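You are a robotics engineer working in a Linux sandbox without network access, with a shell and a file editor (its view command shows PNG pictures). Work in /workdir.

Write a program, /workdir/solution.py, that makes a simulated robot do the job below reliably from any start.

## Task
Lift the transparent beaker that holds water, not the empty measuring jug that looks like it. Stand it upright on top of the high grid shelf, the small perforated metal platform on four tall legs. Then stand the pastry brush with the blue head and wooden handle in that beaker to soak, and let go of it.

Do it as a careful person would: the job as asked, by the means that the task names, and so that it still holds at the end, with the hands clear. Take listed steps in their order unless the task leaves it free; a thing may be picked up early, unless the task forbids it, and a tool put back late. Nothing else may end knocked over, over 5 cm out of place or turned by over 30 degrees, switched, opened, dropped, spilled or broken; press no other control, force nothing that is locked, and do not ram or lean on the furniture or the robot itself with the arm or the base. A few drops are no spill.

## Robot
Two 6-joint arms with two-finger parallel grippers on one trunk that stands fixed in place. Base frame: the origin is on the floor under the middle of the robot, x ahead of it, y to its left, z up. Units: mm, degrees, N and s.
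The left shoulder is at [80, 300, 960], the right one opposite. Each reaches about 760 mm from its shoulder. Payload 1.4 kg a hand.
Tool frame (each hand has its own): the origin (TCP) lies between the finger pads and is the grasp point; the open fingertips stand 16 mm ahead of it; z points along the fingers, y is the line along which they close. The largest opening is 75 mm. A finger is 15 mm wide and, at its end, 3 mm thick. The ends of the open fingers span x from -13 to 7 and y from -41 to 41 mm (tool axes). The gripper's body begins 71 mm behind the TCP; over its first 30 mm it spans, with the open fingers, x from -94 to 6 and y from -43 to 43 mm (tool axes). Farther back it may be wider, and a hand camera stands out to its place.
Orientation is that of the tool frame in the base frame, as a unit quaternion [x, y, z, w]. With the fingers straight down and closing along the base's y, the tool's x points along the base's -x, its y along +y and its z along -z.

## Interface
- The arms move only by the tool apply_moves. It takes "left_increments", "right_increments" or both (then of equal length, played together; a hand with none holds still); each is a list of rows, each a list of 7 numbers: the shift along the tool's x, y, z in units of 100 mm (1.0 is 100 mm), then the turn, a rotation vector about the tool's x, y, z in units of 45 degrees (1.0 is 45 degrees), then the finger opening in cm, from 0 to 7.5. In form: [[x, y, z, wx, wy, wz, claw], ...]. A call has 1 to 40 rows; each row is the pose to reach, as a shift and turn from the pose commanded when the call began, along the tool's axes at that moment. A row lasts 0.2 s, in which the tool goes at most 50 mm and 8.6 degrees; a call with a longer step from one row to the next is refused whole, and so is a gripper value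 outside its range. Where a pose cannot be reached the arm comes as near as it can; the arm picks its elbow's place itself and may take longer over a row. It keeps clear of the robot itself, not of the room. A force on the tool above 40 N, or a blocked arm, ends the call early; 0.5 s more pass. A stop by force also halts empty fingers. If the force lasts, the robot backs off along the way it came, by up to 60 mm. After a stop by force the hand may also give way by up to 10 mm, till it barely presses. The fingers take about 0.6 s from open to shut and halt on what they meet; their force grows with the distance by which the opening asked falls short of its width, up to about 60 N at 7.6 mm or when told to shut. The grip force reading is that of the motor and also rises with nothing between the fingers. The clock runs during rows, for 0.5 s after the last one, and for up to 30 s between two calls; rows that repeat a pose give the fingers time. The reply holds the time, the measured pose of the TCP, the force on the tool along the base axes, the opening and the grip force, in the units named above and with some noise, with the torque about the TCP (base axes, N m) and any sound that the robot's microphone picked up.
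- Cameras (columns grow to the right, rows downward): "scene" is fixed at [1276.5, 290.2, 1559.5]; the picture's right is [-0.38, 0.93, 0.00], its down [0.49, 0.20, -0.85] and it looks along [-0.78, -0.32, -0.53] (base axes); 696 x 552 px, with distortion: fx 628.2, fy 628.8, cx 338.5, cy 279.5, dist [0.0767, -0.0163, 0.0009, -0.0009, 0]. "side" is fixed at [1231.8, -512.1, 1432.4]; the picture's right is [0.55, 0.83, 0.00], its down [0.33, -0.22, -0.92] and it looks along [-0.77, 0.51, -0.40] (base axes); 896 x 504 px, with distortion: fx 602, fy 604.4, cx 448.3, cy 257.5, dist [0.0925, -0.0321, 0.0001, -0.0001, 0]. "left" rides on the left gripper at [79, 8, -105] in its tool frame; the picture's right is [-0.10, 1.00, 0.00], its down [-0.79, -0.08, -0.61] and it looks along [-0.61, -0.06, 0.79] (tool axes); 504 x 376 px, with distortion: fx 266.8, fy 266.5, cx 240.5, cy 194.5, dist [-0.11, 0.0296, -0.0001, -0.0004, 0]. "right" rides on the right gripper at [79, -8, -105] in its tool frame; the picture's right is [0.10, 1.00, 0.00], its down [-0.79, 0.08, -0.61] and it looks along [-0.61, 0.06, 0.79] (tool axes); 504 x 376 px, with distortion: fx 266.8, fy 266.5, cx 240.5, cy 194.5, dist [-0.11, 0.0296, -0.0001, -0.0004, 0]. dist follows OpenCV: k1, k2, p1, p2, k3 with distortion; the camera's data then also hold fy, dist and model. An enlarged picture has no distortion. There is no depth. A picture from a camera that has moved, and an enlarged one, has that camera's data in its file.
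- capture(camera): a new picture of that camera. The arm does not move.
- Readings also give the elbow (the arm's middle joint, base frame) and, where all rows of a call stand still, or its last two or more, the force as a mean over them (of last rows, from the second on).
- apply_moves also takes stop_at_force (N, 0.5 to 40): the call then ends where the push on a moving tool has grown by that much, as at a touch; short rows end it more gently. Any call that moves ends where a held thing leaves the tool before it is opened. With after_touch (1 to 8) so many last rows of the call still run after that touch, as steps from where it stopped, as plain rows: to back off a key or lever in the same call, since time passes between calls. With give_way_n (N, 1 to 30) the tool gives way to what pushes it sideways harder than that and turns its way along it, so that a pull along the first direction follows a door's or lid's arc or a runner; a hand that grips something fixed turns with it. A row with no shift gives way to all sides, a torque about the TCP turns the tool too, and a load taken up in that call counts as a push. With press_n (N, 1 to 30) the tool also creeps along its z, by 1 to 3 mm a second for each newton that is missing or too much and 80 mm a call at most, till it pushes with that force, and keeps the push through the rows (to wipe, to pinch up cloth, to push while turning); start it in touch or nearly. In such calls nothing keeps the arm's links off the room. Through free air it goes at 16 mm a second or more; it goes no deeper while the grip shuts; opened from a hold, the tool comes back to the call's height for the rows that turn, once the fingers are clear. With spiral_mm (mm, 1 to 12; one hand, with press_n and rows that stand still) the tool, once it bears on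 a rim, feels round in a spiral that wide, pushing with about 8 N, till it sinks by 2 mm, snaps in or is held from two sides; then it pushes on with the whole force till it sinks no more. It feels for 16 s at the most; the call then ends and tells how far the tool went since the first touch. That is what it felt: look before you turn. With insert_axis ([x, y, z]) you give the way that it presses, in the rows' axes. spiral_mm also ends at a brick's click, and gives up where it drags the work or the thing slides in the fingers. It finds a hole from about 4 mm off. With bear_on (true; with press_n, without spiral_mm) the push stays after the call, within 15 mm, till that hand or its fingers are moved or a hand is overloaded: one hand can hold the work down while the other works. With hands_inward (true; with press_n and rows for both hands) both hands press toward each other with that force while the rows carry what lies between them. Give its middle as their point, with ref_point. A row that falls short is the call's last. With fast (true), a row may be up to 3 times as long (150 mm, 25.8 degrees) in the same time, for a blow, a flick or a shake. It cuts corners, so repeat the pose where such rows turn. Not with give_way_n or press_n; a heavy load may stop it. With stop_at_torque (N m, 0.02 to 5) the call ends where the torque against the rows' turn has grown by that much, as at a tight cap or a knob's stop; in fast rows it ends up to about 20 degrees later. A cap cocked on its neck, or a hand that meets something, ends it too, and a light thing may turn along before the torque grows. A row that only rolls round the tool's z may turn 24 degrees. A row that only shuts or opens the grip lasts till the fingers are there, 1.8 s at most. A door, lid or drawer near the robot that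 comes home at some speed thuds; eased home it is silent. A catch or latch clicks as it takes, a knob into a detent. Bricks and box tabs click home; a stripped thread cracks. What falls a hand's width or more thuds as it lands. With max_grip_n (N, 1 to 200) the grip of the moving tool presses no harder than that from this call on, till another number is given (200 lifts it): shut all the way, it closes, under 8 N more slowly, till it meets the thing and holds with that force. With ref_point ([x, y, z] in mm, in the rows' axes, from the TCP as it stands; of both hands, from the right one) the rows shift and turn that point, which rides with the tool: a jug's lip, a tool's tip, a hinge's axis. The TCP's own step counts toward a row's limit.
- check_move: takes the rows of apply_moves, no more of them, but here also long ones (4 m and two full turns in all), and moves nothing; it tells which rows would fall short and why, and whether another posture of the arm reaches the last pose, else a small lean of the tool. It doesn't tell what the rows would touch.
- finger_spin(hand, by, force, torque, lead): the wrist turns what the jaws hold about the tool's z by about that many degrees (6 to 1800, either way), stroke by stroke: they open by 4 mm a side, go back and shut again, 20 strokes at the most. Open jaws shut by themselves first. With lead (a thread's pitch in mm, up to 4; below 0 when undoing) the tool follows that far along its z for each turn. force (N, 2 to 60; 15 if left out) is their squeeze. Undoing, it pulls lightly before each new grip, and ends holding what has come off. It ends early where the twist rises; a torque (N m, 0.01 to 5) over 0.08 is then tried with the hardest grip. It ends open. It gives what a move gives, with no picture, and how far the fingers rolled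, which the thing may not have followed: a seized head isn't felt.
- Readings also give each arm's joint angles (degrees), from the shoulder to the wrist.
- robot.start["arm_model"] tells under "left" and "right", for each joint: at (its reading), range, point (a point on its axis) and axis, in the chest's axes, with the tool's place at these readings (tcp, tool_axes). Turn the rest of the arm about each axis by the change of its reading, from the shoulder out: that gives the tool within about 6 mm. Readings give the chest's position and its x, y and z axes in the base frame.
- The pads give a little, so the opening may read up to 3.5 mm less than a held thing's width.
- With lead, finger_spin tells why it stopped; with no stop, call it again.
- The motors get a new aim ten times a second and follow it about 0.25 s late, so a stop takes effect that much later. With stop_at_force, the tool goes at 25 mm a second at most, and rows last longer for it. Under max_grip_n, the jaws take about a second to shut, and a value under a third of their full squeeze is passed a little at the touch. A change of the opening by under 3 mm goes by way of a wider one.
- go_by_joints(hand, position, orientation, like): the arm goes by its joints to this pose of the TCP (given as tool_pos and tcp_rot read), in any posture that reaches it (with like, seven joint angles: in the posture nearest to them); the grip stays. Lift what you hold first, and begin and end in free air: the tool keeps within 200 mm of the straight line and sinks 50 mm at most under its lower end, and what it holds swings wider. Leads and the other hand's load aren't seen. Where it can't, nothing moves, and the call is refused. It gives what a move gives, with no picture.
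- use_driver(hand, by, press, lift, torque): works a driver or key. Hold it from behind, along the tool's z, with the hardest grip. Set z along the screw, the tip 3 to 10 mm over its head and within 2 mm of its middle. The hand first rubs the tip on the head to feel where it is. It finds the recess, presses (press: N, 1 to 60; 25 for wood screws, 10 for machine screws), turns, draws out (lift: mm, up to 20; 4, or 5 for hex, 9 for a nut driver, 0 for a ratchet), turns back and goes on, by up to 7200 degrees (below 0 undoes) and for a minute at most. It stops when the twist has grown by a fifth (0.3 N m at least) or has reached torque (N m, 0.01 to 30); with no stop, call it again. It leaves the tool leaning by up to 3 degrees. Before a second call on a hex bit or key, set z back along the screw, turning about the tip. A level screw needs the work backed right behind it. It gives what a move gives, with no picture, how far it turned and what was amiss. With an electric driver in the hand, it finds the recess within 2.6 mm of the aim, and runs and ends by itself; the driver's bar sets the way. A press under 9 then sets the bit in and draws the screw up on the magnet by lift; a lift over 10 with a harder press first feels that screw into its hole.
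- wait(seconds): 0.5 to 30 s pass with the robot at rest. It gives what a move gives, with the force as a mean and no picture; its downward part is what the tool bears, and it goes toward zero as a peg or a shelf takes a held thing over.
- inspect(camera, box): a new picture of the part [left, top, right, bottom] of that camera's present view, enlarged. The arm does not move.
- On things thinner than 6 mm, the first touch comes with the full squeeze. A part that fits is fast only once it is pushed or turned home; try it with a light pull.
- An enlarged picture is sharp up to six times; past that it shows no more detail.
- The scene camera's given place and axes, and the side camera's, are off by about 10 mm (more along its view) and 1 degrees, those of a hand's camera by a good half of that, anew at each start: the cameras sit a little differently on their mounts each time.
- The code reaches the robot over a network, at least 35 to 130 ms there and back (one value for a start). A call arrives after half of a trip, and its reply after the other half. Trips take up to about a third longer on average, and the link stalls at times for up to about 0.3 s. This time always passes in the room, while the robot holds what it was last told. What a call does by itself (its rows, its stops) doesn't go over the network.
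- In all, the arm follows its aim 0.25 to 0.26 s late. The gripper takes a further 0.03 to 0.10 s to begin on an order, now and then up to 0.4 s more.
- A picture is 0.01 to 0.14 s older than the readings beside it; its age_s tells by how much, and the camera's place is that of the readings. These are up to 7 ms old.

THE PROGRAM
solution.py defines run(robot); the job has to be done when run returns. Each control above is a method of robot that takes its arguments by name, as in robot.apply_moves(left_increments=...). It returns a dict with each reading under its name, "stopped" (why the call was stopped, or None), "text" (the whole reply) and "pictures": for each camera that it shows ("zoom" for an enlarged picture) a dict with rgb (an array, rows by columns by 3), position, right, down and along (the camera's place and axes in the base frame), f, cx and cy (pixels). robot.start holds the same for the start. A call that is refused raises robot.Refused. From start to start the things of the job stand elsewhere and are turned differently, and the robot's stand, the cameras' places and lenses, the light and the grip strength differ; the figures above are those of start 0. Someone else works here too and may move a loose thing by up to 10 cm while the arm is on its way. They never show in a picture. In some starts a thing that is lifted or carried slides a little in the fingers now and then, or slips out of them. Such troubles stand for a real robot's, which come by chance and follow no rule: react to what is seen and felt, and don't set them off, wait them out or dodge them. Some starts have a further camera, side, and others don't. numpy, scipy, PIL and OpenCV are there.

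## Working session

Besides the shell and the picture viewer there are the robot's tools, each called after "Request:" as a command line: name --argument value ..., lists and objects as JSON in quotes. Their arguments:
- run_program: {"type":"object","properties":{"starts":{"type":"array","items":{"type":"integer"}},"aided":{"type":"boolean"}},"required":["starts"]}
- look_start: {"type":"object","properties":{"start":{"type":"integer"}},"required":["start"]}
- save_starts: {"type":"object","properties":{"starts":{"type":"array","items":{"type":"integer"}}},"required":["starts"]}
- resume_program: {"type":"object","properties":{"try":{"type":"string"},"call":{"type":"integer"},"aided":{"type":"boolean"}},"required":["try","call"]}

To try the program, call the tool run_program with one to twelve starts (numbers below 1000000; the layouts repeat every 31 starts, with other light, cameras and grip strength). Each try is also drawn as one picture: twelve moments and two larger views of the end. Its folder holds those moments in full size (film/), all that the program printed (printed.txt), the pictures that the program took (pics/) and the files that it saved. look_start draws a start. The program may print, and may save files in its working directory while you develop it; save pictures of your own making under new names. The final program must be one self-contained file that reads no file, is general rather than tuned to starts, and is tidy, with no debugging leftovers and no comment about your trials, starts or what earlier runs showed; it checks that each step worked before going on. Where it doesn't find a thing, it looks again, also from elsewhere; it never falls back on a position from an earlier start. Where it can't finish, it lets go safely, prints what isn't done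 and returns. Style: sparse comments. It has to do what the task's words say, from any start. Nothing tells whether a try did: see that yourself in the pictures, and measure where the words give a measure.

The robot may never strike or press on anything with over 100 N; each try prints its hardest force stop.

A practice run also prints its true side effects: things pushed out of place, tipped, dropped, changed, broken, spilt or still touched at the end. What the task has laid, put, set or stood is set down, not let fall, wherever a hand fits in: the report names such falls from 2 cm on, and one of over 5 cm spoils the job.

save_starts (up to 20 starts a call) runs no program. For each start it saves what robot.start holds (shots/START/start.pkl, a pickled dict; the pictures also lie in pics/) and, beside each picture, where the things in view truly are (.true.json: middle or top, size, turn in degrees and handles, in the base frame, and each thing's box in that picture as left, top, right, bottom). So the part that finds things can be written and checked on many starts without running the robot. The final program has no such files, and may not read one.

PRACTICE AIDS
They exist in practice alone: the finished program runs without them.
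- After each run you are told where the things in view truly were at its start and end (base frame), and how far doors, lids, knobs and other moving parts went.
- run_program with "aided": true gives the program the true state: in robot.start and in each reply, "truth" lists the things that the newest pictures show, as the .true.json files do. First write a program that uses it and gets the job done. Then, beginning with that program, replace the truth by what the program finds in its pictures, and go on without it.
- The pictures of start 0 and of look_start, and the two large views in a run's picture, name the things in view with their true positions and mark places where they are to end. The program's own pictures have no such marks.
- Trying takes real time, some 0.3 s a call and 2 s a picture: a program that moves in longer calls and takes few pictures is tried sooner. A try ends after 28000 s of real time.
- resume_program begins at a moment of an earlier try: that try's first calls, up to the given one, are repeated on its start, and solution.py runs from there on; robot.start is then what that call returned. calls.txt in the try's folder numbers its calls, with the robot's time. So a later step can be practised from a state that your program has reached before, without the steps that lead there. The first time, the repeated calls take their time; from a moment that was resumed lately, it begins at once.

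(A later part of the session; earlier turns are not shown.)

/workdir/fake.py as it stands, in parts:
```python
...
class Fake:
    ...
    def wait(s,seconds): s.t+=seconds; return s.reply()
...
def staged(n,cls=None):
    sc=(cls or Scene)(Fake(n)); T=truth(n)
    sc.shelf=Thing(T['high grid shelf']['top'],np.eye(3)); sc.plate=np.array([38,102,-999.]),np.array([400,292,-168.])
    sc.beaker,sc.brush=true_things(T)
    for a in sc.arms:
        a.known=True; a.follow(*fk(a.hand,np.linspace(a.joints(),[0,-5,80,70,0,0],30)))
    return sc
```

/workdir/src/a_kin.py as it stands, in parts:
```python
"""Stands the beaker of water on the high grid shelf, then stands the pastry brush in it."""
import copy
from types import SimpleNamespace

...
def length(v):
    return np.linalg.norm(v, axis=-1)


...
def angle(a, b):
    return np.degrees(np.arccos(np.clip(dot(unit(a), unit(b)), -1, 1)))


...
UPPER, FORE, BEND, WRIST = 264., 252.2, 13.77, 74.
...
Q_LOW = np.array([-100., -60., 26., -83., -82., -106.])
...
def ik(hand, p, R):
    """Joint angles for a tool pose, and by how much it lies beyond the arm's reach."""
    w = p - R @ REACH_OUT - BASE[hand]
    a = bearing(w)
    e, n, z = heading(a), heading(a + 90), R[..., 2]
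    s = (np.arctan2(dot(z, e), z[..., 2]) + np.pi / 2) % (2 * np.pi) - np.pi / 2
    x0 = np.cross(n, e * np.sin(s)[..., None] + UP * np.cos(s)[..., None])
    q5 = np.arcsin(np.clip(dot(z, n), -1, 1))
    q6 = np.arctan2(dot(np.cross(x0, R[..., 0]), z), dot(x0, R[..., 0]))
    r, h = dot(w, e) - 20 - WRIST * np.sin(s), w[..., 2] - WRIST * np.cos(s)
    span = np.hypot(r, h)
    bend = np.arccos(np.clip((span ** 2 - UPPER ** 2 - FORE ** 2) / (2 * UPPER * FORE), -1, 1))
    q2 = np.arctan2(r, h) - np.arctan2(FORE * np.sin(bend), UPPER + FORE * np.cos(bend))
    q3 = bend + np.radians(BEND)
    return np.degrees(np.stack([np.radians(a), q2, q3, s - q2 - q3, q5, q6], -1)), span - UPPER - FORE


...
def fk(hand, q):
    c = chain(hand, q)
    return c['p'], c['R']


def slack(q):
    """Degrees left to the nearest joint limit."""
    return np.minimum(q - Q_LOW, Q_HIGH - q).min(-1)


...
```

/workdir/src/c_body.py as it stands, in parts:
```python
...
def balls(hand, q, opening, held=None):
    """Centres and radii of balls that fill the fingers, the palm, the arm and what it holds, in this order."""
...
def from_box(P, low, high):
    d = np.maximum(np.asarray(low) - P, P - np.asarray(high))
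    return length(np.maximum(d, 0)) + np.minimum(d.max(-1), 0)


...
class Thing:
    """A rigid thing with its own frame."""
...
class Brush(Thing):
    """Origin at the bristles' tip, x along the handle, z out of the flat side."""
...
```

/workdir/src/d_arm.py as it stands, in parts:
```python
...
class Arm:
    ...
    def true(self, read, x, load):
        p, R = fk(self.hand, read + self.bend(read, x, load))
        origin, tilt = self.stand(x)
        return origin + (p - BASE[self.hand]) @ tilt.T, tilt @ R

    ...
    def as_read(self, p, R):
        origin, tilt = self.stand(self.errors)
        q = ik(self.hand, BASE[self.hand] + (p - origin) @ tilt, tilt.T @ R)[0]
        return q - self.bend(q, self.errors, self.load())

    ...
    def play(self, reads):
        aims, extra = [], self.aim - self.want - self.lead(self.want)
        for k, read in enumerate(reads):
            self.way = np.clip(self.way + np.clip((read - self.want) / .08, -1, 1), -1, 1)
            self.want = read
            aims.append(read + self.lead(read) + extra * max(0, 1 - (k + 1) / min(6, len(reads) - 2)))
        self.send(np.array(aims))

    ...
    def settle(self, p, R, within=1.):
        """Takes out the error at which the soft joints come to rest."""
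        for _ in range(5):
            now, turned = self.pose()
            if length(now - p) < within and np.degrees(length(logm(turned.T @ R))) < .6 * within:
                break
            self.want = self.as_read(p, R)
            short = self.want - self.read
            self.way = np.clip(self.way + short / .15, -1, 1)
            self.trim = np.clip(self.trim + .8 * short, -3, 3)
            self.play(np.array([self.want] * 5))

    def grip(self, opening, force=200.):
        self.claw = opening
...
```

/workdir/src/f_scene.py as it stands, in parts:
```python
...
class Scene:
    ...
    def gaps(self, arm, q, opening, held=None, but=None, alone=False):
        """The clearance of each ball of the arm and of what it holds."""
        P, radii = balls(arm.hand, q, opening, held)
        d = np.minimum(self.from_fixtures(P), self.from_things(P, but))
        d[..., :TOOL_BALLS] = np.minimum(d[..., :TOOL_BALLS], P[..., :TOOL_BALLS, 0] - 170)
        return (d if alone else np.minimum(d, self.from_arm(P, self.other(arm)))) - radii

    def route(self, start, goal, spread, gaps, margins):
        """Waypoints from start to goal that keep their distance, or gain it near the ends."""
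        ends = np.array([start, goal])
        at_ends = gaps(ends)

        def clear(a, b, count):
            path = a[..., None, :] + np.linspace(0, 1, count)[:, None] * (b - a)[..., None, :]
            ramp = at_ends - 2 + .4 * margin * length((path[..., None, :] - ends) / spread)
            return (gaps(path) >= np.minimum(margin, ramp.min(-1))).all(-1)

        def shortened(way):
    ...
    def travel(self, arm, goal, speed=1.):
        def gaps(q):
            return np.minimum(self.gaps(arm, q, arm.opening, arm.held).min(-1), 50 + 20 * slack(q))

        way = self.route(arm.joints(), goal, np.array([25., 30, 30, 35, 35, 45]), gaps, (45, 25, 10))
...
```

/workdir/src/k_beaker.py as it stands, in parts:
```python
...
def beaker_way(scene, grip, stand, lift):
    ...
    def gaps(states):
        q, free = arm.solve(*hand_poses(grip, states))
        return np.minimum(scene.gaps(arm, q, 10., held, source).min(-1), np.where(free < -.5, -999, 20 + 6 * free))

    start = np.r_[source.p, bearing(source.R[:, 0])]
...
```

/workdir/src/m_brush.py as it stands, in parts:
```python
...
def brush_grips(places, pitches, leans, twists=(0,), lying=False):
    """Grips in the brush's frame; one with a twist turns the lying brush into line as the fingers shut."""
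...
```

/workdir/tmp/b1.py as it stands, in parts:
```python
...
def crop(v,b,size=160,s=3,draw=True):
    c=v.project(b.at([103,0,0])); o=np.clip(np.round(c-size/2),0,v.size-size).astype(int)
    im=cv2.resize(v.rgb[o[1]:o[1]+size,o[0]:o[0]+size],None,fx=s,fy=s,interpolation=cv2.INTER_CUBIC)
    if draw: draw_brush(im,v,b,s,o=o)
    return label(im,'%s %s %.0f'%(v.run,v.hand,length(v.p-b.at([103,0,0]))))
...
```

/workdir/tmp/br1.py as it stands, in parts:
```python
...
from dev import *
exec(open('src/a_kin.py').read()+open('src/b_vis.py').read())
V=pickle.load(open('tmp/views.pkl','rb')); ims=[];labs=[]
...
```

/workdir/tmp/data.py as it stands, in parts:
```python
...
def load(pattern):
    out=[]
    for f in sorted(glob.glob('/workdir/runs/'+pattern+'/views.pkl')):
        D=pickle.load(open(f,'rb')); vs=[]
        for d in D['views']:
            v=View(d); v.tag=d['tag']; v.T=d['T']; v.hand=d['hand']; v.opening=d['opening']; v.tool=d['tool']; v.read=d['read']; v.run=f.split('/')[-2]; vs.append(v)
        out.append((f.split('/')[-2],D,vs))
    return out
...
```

View /workdir/start0/pics/000_scene.png

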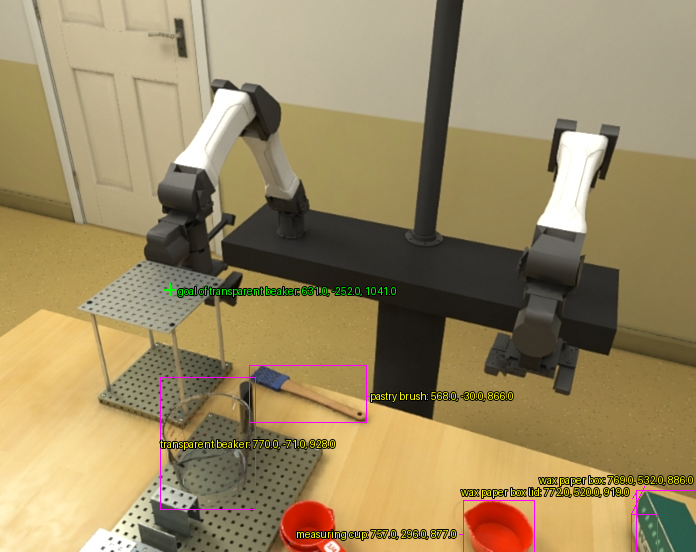

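View /workdir/start0/pics/000_side.png

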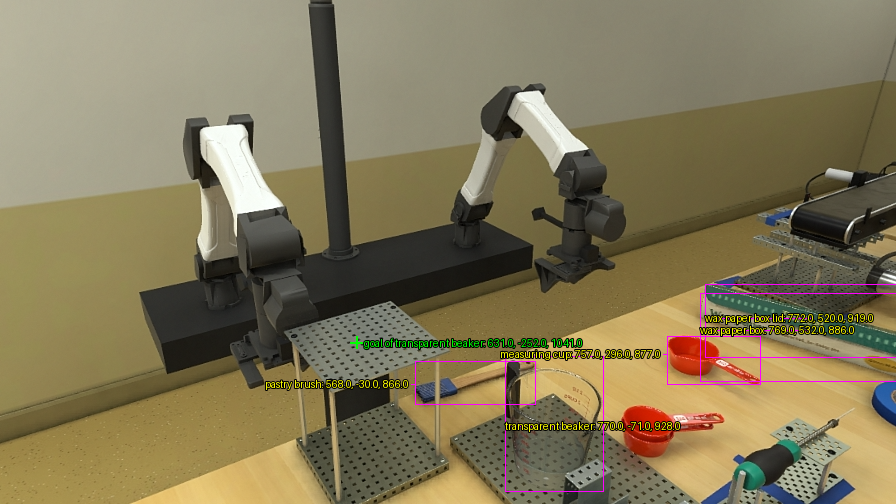

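```bash
cd /workdir && cat > tmp/q1.py <<'E'
import sys; sys.path.insert(0,'/workdir/tmp')
from data import *
for name,D,vs in load('020_start21')+load('020_start12')+load('020_start14'):
    sh=D['shelf'][0]
    for i,v in enumerate(vs):
        if v.tag=='sightb' and v.opening>30:
            p,R=v.tool
            tips=p+np.array([[x,s*v.opening/2,16] for x in(6,-12) for s in(-1,1)])@R.T
            P,r=balls(v.hand,ik(v.hand,p,R)[0],v.opening)
            print(name,i,v.hand,v.read,'tips',tips[:,2]-(sh[2]-181),'palm',(P[FINGERS:,2]-r[FINGERS:]).min()-(sh[2]-181),p)
E
python tmp/q1.py; ls runs/020_start21/film | head -20
```

```text
020_start21 20 right [19.8 55.6 41.6 77.8 28.5 97.6] tips [68.8 73.6 60.2 65. ] palm 94.87171463313132 [497.  -10.4 941.6]
020_start21 21 right [20.  64.2 36.1 75.4 29.2 96.8] tips [22.2 26.7 13.5 17.9] palm 47.395432450527096 [512.1  -1.5 894.8]
020_start21 25 right [ 19.6  57.   39.2  82.8  29.6 100.5] tips [70.  70.1 61.2 61.3] palm 95.76662769685345 [489.  -12.8 940.4]
020_start21 26 right [ 20.1  68.   29.8  82.3  30.1 101. ] tips [19.  17.8 10.2  9. ] palm 43.033749655935026 [505.5  -1.  888.7]
020_start12 21 left [-20.6  56.7  37.4  73.7  11.8  84.8] tips [52.  64.1 48.8 60.8] palm 107.39770486656744 [581.8 177.4 932.3]
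020_start12 22 left [-20.3  60.4  40.   66.8  11.8  85.2] tips [10.5 22.9  7.2 19.7] palm 65.4910868811694 [596.3 174.3 890.9]
020_start12 26 left [-15.4  58.2  30.7  77.1  -8.4  86.4] tips [51.6 63.6 54.2 66.2] palm 125.01539150660415 [586.8 167.8 933.8]
020_start12 27 left [-15.1  63.4  30.7  71.5  -8.8  87.9] tips [ 9.1 21.5 11.7 24.1] palm 82.09753584714883 [606.2 164.1 891.5]
020_start12 32 left [-15.   59.4  34.4  59.9  35.2 -51.4] tips [56.8 52.5 69.5 65.2] palm 67.25241136645298 [626.3 211.4 930.4]
020_start12 33 left [-14.4  66.4  29.9  55.8  34.9 -50.9] tips [19.5 14.4 32.4 27.2] palm 27.723516055464188 [648.7 211.3 892.6]
020_start12 35 right [ 34.2  56.8  65.1 -31.7  45.5 -72.2] tips [175.1 141.1 181.  147. ] palm 113.21043959122403 [ 568.2  162.  1019.9]
020_start12 36 right [ 37.   63.5  51.5 -24.9  42.5 -73.6] tips [179.5 145.2 185.  150.7] palm 118.094113054697 [ 572.5  197.5 1023.9]
020_start14 18 left [-25.9  56.3  36.8  53.9 -28.5  43.3] tips [58.3 63.1 70.3 75. ] palm 84.13474821172235 [567.   -4.2 935.7]
020_start14 19 left [-25.9  61.7  36.8  48.1 -28.8  43.7] tips [13.7 18.8 25.7 30.8] palm 38.78132198241542 [582.9 -12.1 891.2]
020_start14 23 left [-22.7  58.5  33.7  52.5 -29.5  49.1] tips [57.2 66.5 69.3 78.6] palm 81.74432191594997 [598.2  18.1 936.5]
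020_start14 24 left [-22.4  63.6  33.8  47.1 -29.6  49.4] tips [14.2 23.6 26.3 35.7] palm 38.47379606251229 [614.1  15.5 893.5]
020_start14 28 left [-20.7  58.1  34.6  54.4 -27.7  50.3] tips [51.1 60.1 62.5 71.6] palm 82.48748546956813 [601.8  44.7 930.5]
020_start14 29 left [-20.8  62.2  36.3  47.6 -27.4  49.4] tips [11.2 20.7 22.7 32.2] palm 41.49498617452605 [617.5  39.2 890.8]
020_start14 31 right [25.5 23.9 73.3 10.  -5.9 50.5] tips [249.9 272.9 262.8 285.7] palm 164.79445731420424 [ 593.6  -26.5 1129.4]
020_start14 32 right [25.5 32.8 60.5 13.1 -6.3 48.6] tips [249.4 271.6 262.7 284.9] palm 156.11652360906737 [ 625.9  -13.5 1128.5]
00_0s.png
01_43s.png
02_83s.png
03_124s.png
04_194s.png
05_262s.png
06_367s.png
07_458s.png
08_576s.png
09_671s.png
10_733s.png
11_817s.png
```

```bash
cd /workdir && cat > tmp/q1.py <<'E'
import sys; sys.path.insert(0,'/workdir/tmp')
from data import *
for name,D,vs in load('020_start21'):
    sh=Thing(*D['shelf'])
    for i in (21,26):
        v=vs[i]; p,R=v.tool
        for dz in (0,-14):
            P,r=balls(v.hand,ik(v.hand,p+dz*UP,R)[0],v.opening)
            d=from_box((P-sh.p)@sh.R,[-76,-76,-999],[76,76,0])-r
            print(i,dz,d[FINGERS:].round(),P[d.argmin()])
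E
python tmp/q1.py; grep -n "" runs/020_start21/calls.txt | sed -n '130,200p' | awk '{printf "%s %s %s; ", $1,$2,$4}'; ls runs/020_start21/pics | tr '\n' ' '
```

```text
21 0 [106. 117. 111.  44.  56.  75.  87.  34.  55.  37.  20. 109. 130. 152. 168.  36.  23.  24.  42.  74. 113. 154. 170. 242. 291.] [ 525.6 -121.2 1018.5]
21 -14 [106. 117. 111.  44.  56.  75.  87.  34.  55.  37.  20. 109. 130. 152. 168.  36.  20.  14.  33.  66. 107. 149. 167. 241. 291.] [ 513.3 -125.7 1077.1]
26 0 [110. 117. 112.  47.  54.  78.  86.  34.  56.  39.  21. 111. 133. 155. 171.  38.  24.  23.  37.  66. 104. 146. 162. 238. 289.] [ 525.8 -119.7 1012.5]
26 -14 [110. 117. 112.  47.  54.  78.  86.  34.  56.  39.  21. 111. 133. 155. 171.  38.  23.  14.  28.  59.  98. 141. 160. 237. 288.] [ 518.8 -122.3 1071.9]
130:130 390.5 capture; 131:131 390.6 capture; 132:132 399.5 apply_moves; 133:133 401.9 apply_moves; 134:134 407.9 apply_moves; 135:135 414.5 apply_moves; 136:136 416.7 wait; 137:137 416.8 capture; 138:138 417.1 capture; 139:139 417.2 capture; 140:140 422.7 apply_moves; 141:141 424.3 apply_moves; 142:142 425.9 apply_moves; 143:143 427.5 apply_moves; 144:144 429.6 wait; 145:145 429.7 capture; 146:146 429.9 capture; 147:147 430.0 capture; 148:148 431.6 apply_moves; 149:149 433.2 apply_moves; 150:150 434.8 apply_moves; 151:151 436.4 apply_moves; 152:152 438.0 apply_moves; 153:153 444.6 apply_moves; 154:154 451.2 apply_moves; 155:155 458.4 apply_moves; 156:156 458.5 capture; 157:157 458.6 capture; 158:158 460.8 apply_moves; 159:159 463.2 apply_moves; 160:160 469.2 apply_moves; 161:161 475.8 apply_moves; 162:162 478.3 apply_moves; 163:163 482.8 apply_moves; 164:164 486.8 apply_moves; 165:165 487.9 wait; 166:166 487.9 capture; 167:167 494.9 apply_moves; 168:168 495.9 wait; 169:169 496.0 capture; 170:170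 501.4 apply_moves; 171:171 504.4 apply_moves; 172:172 506.5 wait; 173:173 506.6 capture; 174:174 507.7 capture; 175:175 507.8 capture; 176:176 515.0 apply_moves; 177:177 517.4 apply_moves; 178:178 522.0 apply_moves; 179:179 527.2 apply_moves; 180:180 529.3 wait; 181:181 529.4 capture; 182:182 529.8 capture; 183:183 529.9 capture; 184:184 534.7 apply_moves; 185:185 536.3 apply_moves; 186:186 537.9 apply_moves; 187:187 539.5 apply_moves; 188:188 541.1 apply_moves; 189:189 542.7 apply_moves; 190:190 544.8 wait; 191:191 544.9 capture; 192:192 545.1 capture; 193:193 545.2 capture; 194:194 546.9 apply_moves; 195:195 548.5 apply_moves; 196:196 550.1 apply_moves; 197:197 551.7 apply_moves; 198:198 553.3 apply_moves; 199:199 560.7 apply_moves; 200:200 568.1 apply_moves; 000_left.json 000_left.png 000_right.json 000_right.png 000_scene.json 000_scene.png 000_side.json 000_side.png 008_right.json 008_right.png 014_right.json 014_right.png 020_right.json 020_right.png 027_right.json 027_right.png 038_left.json 038_left.png 052_left.json 052_left.png 061_left.json 061_left.png 070_right.json 070_right.png 075_left.json 075_left.png 076_scene.json 076_scene.png 077_side.json 077_side.png 087_right.json 087_right.png 094_right.json 094_right.png 102_right.json 102_right.png 114_right.json 114_right.png 116_scene.json 116_scene.png 117_side.json 117_side.png 131_right.json 131_right.png 137_left.json 137_left.png 138_scene.json 138_scene.png 139_side.json 139_side.png 145_right.json 145_right.png 151_left.json 151_left.png 156_right.json 156_right.png 159_left.json 159_left.png 163_right.json 163_right.png 164_scene.json 164_scene.png 165_side.json 165_side.png 172_right.json 172_right.png 173_scene.json 173_scene.png 174_side.json 174_side.png 180_right.json 180_right.png 181_scene.json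 181_scene.png 182_side.json 182_side.png 192_scene.json 192_scene.png 193_side.json 193_side.png 203_right.json 203_right.png 206_left.json 206_left.png 210_right.json 210_right.png 211_scene.json 211_scene.png 212_side.json 212_side.png 218_right.json 218_right.png 219_scene.json 219_scene.png 220_side.json 220_side.png 228_right.json 228_right.png 229_scene.json 229_scene.png 230_side.json 230_side.png 243_scene.json 243_scene.png 244_side.json 244_side.png 261_left.json 261_left.png 262_scene.json 262_scene.png 263_side.json 263_side.png 268_left.json 268_left.png 269_scene.json 269_scene.png 270_side.json 270_side.png 284_scene.json 284_scene.png 285_side.json 285_side.png 290_left.json 290_left.png 295_right.json 295_right.png 296_scene.json 296_scene.png 297_side.json 297_side.png 
```

```bash
cd /workdir && python - <<'E'
from PIL import Image
d='runs/020_start21/pics/'
a=Image.open(d+'192_scene.png').crop((100,130,460,490)).resize((720,720),Image.LANCZOS)
b=Image.open(d+'193_side.png').crop((240,170,560,490)).resize((720,720),Image.LANCZOS)
m=Image.new('RGB',(1440,720)); m.paste(a,(0,0)); m.paste(b,(720,0)); m.save('tmp/m.png')
E
```

```text
(no output)
```

View /workdir/tmp/m.png

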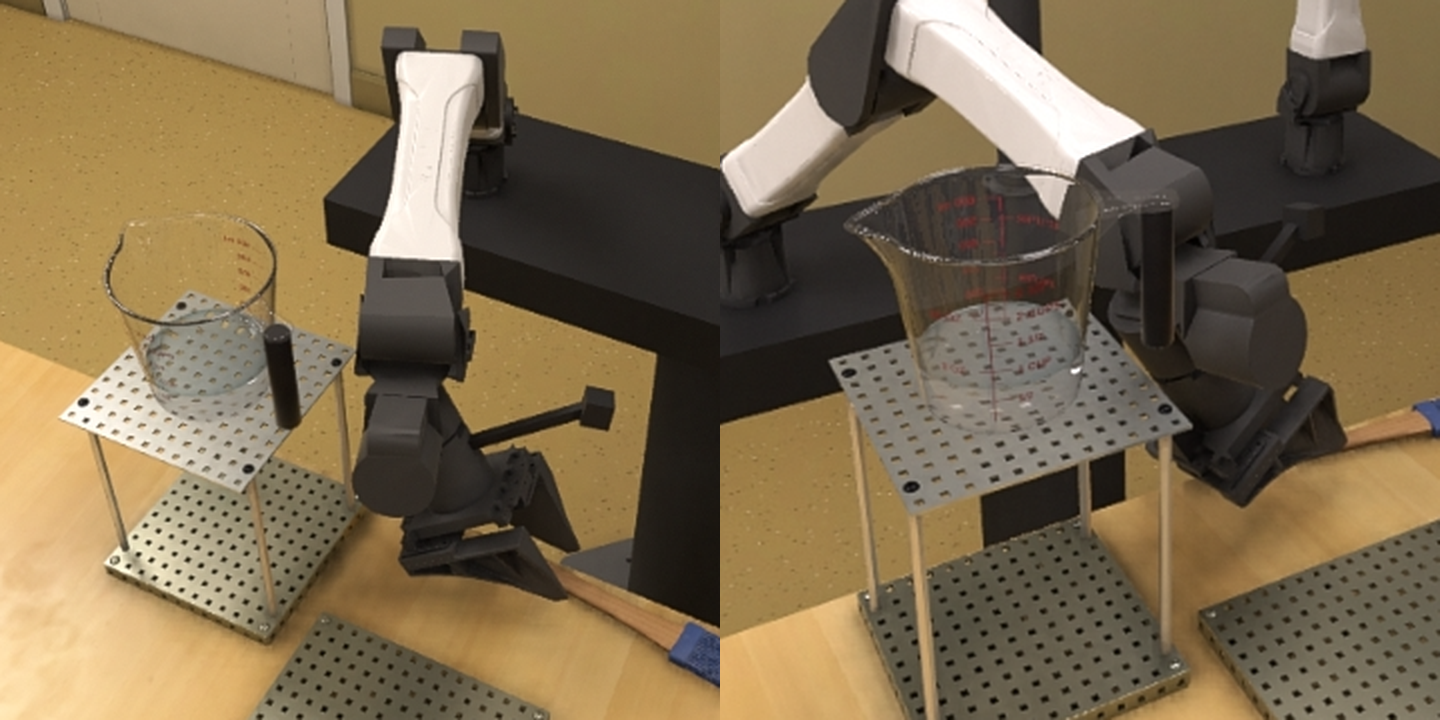

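```bash
cd /workdir && cat > solution.py <<'E'
def run(robot):
    r = robot.wait(seconds=1)
    print({k: v for k, v in r.items() if k.startswith('right')})
    robot.inspect(camera='scene', box=[220, 250, 400, 450])
    robot.inspect(camera='side', box=[370, 250, 550, 430])
    robot.capture(camera='right')
E
```

```text
(no output)
```

Request:
resume_program --try "020_start21" --call 153 --aided true

```text
start 21: the program ran to its end; ended at 447 s after 4 calls; force stops 0; side effects: none; picture: runs/024_start21/film.png
truly, at the start (base frame, mm): transparent beaker middle [668.0, -89.0, 928.0], turned -86.0 degrees; high grid shelf top [581.0, -252.0, 1041.0], turned 0.0 degrees; pastry brush middle [516.0, 57.0, 866.0], turned 88.0 degrees; measuring cup middle [707.0, 296.0, 877.0], turned 0.0 degrees; wax paper box lid middle [722.0, 520.0, 919.0], turned to 18.6 degrees (shut 0.0, open 130.0); wax paper box middle [719.0, 532.0, 886.0], turned 18.0 degrees; wax paper roll middle [718.0, 534.0, 883.0], turned 18.0 degrees; measuring cup middle [771.0, 108.0, 875.0], turned 63.0 degrees; measuring cup middle [778.0, 113.0, 882.0], turned 63.0 degrees
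truly, at the end (base frame, mm): transparent beaker middle [583.0, -239.0, 1096.0], turned -107.0 degrees; high grid shelf top [581.0, -252.0, 1041.0], turned 0.0 degrees; pastry brush middle [512.0, 57.0, 866.0], turned 84.0 degrees; beaker top [579.0, -252.0, 1045.0], turned -107.0 degrees; measuring cup middle [771.0, 108.0, 875.0], turned 63.0 degrees; measuring cup middle [778.0, 113.0, 882.0], turned 63.0 degrees; measuring cup middle [707.0, 296.0, 877.0], turned 0.0 degrees; screwdriver middle [908.0, 175.0, 928.0], turned 0.0 degrees
truly, parts that move: wax paper box lid turns from 0 (shut) to 130 (open) degrees: 18.6 at the start, 18.6 to 18.6 on the way, 18.6 at the end
{'right_tool_pos': [522.8, -2.0, 897.2], 'right_tcp_rot': [0.587, 0.769, 0.17, -0.187], 'right_force': [-8.2, -2.6, -2.2], 'right_mean force': [-8.7, -2.58, -1.53], 'right_moment': [0.0, -0.02, -0.02], 'right_opening': 49.3, 'right_grasp_force': 0.1, 'right_joint angles': [20.3, 67.1, 0.0, 29.4, 77.9, 61.1, 96.4], 'right_elbow': [309.2, -207.9, 1063.7]}
```

```bash
cd /workdir && ls runs/024_start21/pics; python - <<'E'
from PIL import Image
import glob
fs=sorted(glob.glob('runs/024_start21/pics/*.png'))
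ims=[Image.open(f).convert('RGB') for f in fs if 'zoom' in f or 'right' in f][-3:]
m=Image.new('RGB',(1800,660)); x=0
for i in ims:
    i=i.resize((600,int(600*i.size[1]/i.size[0])),Image.LANCZOS); m.paste(i,(x,0)); x+=600
m.save('tmp/m.png')
E
```

```text
194_zoom.json
194_zoom.png
195_zoom.json
195_zoom.png
196_right.json
196_right.png
```

View /workdir/tmp/m.png

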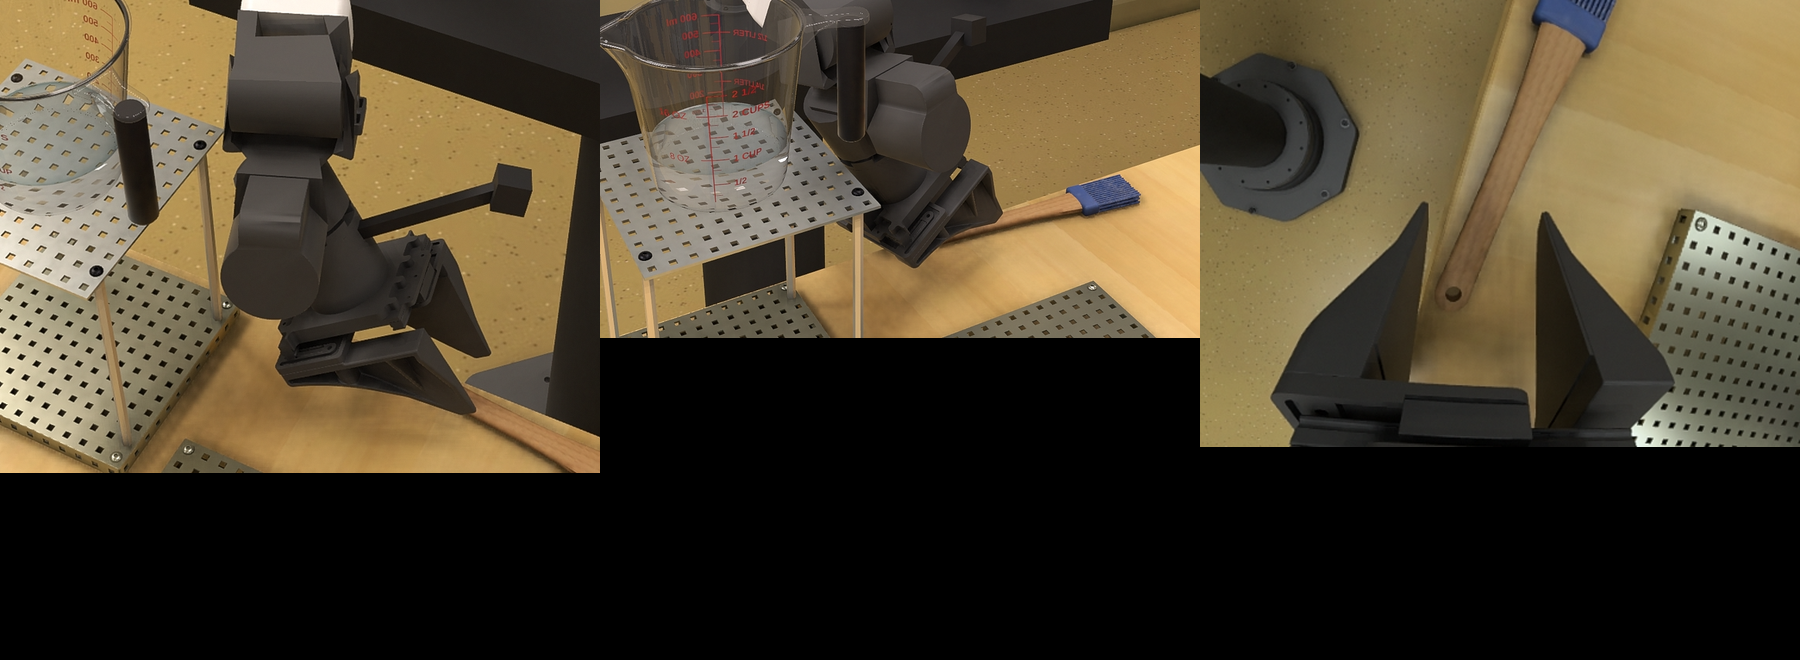

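```bash
cd /workdir && cat > solution.py <<'E'
def run(robot):
    r = robot.wait(seconds=1)
    print({k: v for k, v in r.items() if k.startswith('right')})
E
```

```text
(no output)
```

Request:
resume_program --try "020_start21" --call 155

```text
start 21: the program ran to its end; ended at 460 s after 1 calls; force stops 0; side effects: none; picture: runs/025_start21/film.png
truly, at the start (base frame, mm): transparent beaker middle [668.0, -89.0, 928.0], turned -86.0 degrees; high grid shelf top [581.0, -252.0, 1041.0], turned 0.0 degrees; pastry brush middle [516.0, 57.0, 866.0], turned 88.0 degrees; measuring cup middle [707.0, 296.0, 877.0], turned 0.0 degrees; wax paper box lid middle [722.0, 520.0, 919.0], turned to 18.6 degrees (shut 0.0, open 130.0); wax paper box middle [719.0, 532.0, 886.0], turned 18.0 degrees; wax paper roll middle [718.0, 534.0, 883.0], turned 18.0 degrees; measuring cup middle [771.0, 108.0, 875.0], turned 63.0 degrees; measuring cup middle [778.0, 113.0, 882.0], turned 63.0 degrees
truly, at the end (base frame, mm): transparent beaker middle [583.0, -239.0, 1096.0], turned -107.0 degrees; pastry brush middle [512.0, 57.0, 866.0], turned 84.0 degrees; measuring cup middle [771.0, 108.0, 875.0], turned 63.0 degrees; measuring cup middle [778.0, 113.0, 882.0], turned 63.0 degrees; measuring cup middle [707.0, 296.0, 877.0], turned 0.0 degrees; screwdriver middle [908.0, 175.0, 928.0], turned 0.0 degrees
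truly, parts that move: wax paper box lid turns from 0 (shut) to 130 (open) degrees: 18.6 at the start, 18.6 to 18.6 on the way, 18.6 at the end
{'right_tool_pos': [524.8, -1.3, 893.3], 'right_tcp_rot': [0.584, 0.77, 0.178, -0.183], 'right_force': [-3.4, -1.2, 0.5], 'right_mean force': [-4.1, -1.1, 0.69], 'right_moment': [-0.05, 0.0, -0.06], 'right_opening': 49.3, 'right_grasp_force': 0.1, 'right_joint angles': [20.3, 65.7, 0.0, 33.2, 74.5, 61.1, 96.4], 'right_elbow': [304.2, -209.1, 1068.3]}
```

```bash
cd /workdir && cat > tmp/q1.py <<'E'
import sys; sys.path.insert(0,'/workdir/tmp')
from data import *
name,D,vs=load('020_start21')[0]
sc=staged(21); arm=sc.arms[1]; arm.errors=D['errors'][1]
print(arm.errors)
for i,(pl,pi,le,tw) in ((21,(160,120,6,15)),(26,(160,120,0,15))):
    v=vs[i]
    g=brush_grips([pl],[pi],[le],[tw],True)
    for key in ('old','seen'):
        b=Brush(*v.T[key])
        for k in range(2):
            p,R=b.at(g.at[k]),b.R@g.turned[k]
            if angle(R[:,2],v.tool[1][:,2])<10:
                for dz in (12,0,-5): print(i,key,dz,p+dz*UP,ik('right',p+dz*UP,R),arm.as_read(p+dz*UP,R))
for p,q in (([522.8, -2.0, 897.2],[0.587, 0.769, 0.17, -0.187]),([524.8, -1.3, 893.3],[0.584, 0.77, 0.178, -0.183])):
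    r=ik('right',np.array(p),Rotation.from_quat(q).as_matrix())[0]; print(r,arm.true(r,arm.errors,NO_LOAD)[0])
E
python tmp/q1.py
```

```text
[ 0.2 -0.5  0.1 -5.7 -0.7  2.8  0.1 -1.  -1.4 -0.1 -0.4 -1.   0.1  0.4 -0.1  0.5  0.   0.9  0.8  0.3  1.4]
21 old 12 [514.8   0.5 892.7] (array([ 21.2,  55.2,  53.5,  60.7,  27.8, 100.2]), np.float64(-30.760007330546273)) [20.1 65.4 34.1 75.7 29.  96.5]
21 old 0 [514.8   0.5 880.7] (array([ 21.2,  55.6,  55.5,  58.3,  27.8, 100.2]), np.float64(-33.814994034872655)) [20.2 65.1 37.4 72.7 28.9 96.5]
21 old -5 [514.8   0.5 875.7] (array([ 21.2,  55.8,  56.2,  57.4,  27.8, 100.2]), np.float64(-35.00530055868626)) [20.2 65.1 38.6 71.6 28.9 96.5]
21 seen 12 [517.3   3.4 893.1] (array([21.3, 56.8, 50.4, 62.4, 27.8, 99.9]), np.float64(-26.20017266156026)) [20.3 68.7 27.4 79.3 29.  96.2]
21 seen 0 [517.3   3.4 881.1] (array([21.3, 57.1, 52.5, 59.9, 27.8, 99.9]), np.float64(-29.23571990457981)) [20.3 67.9 31.9 75.6 29.  96.2]
21 seen -5 [517.3   3.4 876.1] (array([21.3, 57.3, 53.3, 59. , 27.8, 99.9]), np.float64(-30.418634778981357)) [20.3 67.7 33.4 74.3 29.  96.2]
26 old 12 [509.7   1.  893.1] (array([ 21.2,  56.5,  50.8,  65.4,  28.8, 104.9]), np.float64(-26.764214001608025)) [ 20.2  68.3  28.3  82.1  29.9 101.2]
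26 old 0 [509.7   1.  881.1] (array([ 21.2,  56.9,  52.9,  63. ,  28.8, 104.9]), np.float64(-29.805692720977675)) [ 20.2  67.5  32.6  78.6  29.9 101.2]
26 old -5 [509.7   1.  876.1] (array([ 21.2,  57.1,  53.7,  62. ,  28.8, 104.9]), np.float64(-30.991004348885326)) [ 20.2  67.3  34.   77.3  29.9 101.2]
26 seen 12 [516.1   5.8 893.6] (array([ 21.4,  60.6,  43. ,  69.6,  28.9, 104. ]), np.float64(-16.676188698782482)) [ 20.4  75.8  13.4  89.9  30.  100.3]
26 seen 0 [516.1   5.8 881.6] (array([ 21.4,  60.7,  45.5,  67. ,  28.9, 104. ]), np.float64(-19.669889039869645)) [ 20.4  77.   13.4  88.6  30.  100.3]
26 seen -5 [516.1   5.8 876.6] (array([ 21.4,  60.8,  46.4,  65.9,  28.9, 104. ]), np.float64(-20.836801743165665)) [ 20.4  77.6  13.4  88.1  30.  100.3]
[20.3 67.1 29.3 78.  28.8 96.5] [518.2   3.4 899.1]
[20.3 65.8 33.  74.7 28.9 96.3] [520.1   4.  895.6]
```

```bash
cd /workdir && cp -r src src_bak_0340 && python - <<'E'
import re
def sub(f,a,b):
    s=open(f).read(); assert s.count(a)==1,(f,a,s.count(a)); open(f,'w').write(s.replace(a,b))
sub('src/a_kin.py','import copy\n','')
sub('src/a_kin.py','''    """Joint angles for a tool pose, and by how much it lies beyond the arm's reach."""''','''    """Joint angles for a tool pose, and by how much it lies beyond the arm's reach; the elbow stays bent."""''')
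sub('src/a_kin.py','(2 * UPPER * FORE), -1, 1))','(2 * UPPER * FORE), -1, .99))')
sub('src/d_arm.py','''            self.want = self.as_read(p, R)
            short = self.want - self.read
            self.way = np.clip(self.way + short / .15, -1, 1)
            self.trim = np.clip(self.trim + .8 * short, -3, 3)
            self.play(np.array([self.want] * 5))
''','''            short = self.want - self.read
            self.way = np.clip(self.way + short / .15, -1, 1)
            self.trim = self.trim + .8 * short
            self.trim /= max(np.abs(self.trim).max() / 3, 1)
            self.play(np.array([self.as_read(p, R)] * 5))
''')
sub('src/f_scene.py','''            return np.minimum(self.gaps(arm, q, arm.opening, arm.held).min(-1), 50 + 20 * slack(q))
''','''            read = arm.as_read(*fk(arm.hand, q))
            return np.min([self.gaps(arm, q, arm.opening, arm.held).min(-1), 50 + 20 * slack(q), 50 + 20 * slack(read),
                           3 * (read[..., 2] - Q_LOW[2])], 0)
''')
E
sed -n '/def play/,/def follow/p' src/d_arm.py; grep -n "ik(" src/[a-x]_*.py
```

```text
    def play(self, reads):
        aims, extra = [], self.aim - self.want - self.lead(self.want)
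        for k, read in enumerate(reads):
            self.way = np.clip(self.way + np.clip((read - self.want) / .08, -1, 1), -1, 1)
            self.want = read
            aims.append(read + self.lead(read) + extra * max(0, 1 - (k + 1) / min(6, len(reads) - 2)))
        self.send(np.array(aims))

    def follow(self, p, R, speed=1.):
src/a_kin.py:95:def ik(hand, p, R):
src/d_arm.py:31:        self.read = ik(self.hand, np.array(reply[self.hand + '_tool_pos'], float), R)[0]
src/d_arm.py:55:        q = ik(self.hand, BASE[self.hand] + (p - origin) @ tilt, tilt.T @ R)[0]
src/d_arm.py:62:        return ik(self.hand, *self.pose())[0]
src/d_arm.py:66:        q = ik(self.hand, p, R)[0]
src/d_arm.py:98:        lag = np.abs(np.diff(ik(self.hand, p, R)[0] - read, axis=0)).max(1)
```

```bash
cd /workdir && python - <<'E'
def sub(f,a,b):
    s=open(f).read(); assert s.count(a)==1,(f,a,s.count(a)); open(f,'w').write(s.replace(a,b))
f='src/f_scene.py'
sub(f,'''        """Waypoints from start to goal that keep their distance, or gain it near the ends."""''',
'''        """Waypoints from start to goal that keep a margin in each of the gaps, or gain it near the ends."""''')
sub(f,'''            ramp = at_ends - 2 + .4 * margin * length((path[..., None, :] - ends) / spread)
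            return (gaps(path) >= np.minimum(margin, ramp.min(-1))).all(-1)
''','''            ramps = .4 * margin * length((path[..., None, :] - ends) / spread) - 2
            return np.all([gap >= np.minimum(margin, (at_end + ramps).min(-1))
                           for gap, at_end in zip(gaps(path), at_ends)], (0, -1))
''')
sub(f,'''            return np.min([self.gaps(arm, q, arm.opening, arm.held).min(-1), 50 + 20 * slack(q), 50 + 20 * slack(read),
                           3 * (read[..., 2] - Q_LOW[2])], 0)
''','''            return (self.gaps(arm, q, arm.opening, arm.held).min(-1), 50 + 20 * np.minimum(slack(q), slack(read)),
                    3 * (read[..., 2] - Q_LOW[2]))
''')
f='src/k_beaker.py'
sub(f,'''        return np.minimum(scene.gaps(arm, q, 10., held, source).min(-1), np.where(free < -.5, -999, 20 + 6 * free))
''','''        return scene.gaps(arm, q, 10., held, source).min(-1), 40 + 8 * free
''')
E
sed -n '/def beaker_way/,/^def sight_held/p' src/k_beaker.py
```

```text
def beaker_way(scene, grip, stand, lift):
    """From where the beaker stands: up, across to that height above the new stand, and down."""
    arm, source = grip.arm, scene.beaker
    held = source.seen_from(source.at(grip.p), source.R @ grip.R)

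    def gaps(states):
        q, free = arm.solve(*hand_poses(grip, states))
        return scene.gaps(arm, q, 10., held, source).min(-1), 40 + 8 * free

    start = np.r_[source.p, bearing(source.R[:, 0])]
    end = np.r_[stand.p, start[3] + wrap(bearing(stand.R[:, 0]) - start[3])]
    raised = start + np.r_[min(lift, 30) * (UP + .3 * heading(bearing(BASE[arm.hand] - source.p))), 0]
    way = scene.route(raised, end + [0, 0, lift, 0], np.array([70., 70, 70, 25]), gaps,
                      (40, 25, 12) if lift > 20 else (10,))
    if way is None:
        raise Trouble('no free way for the beaker')
    return np.r_[[start], way, [end]]


def sight_held(scene, grip):
```

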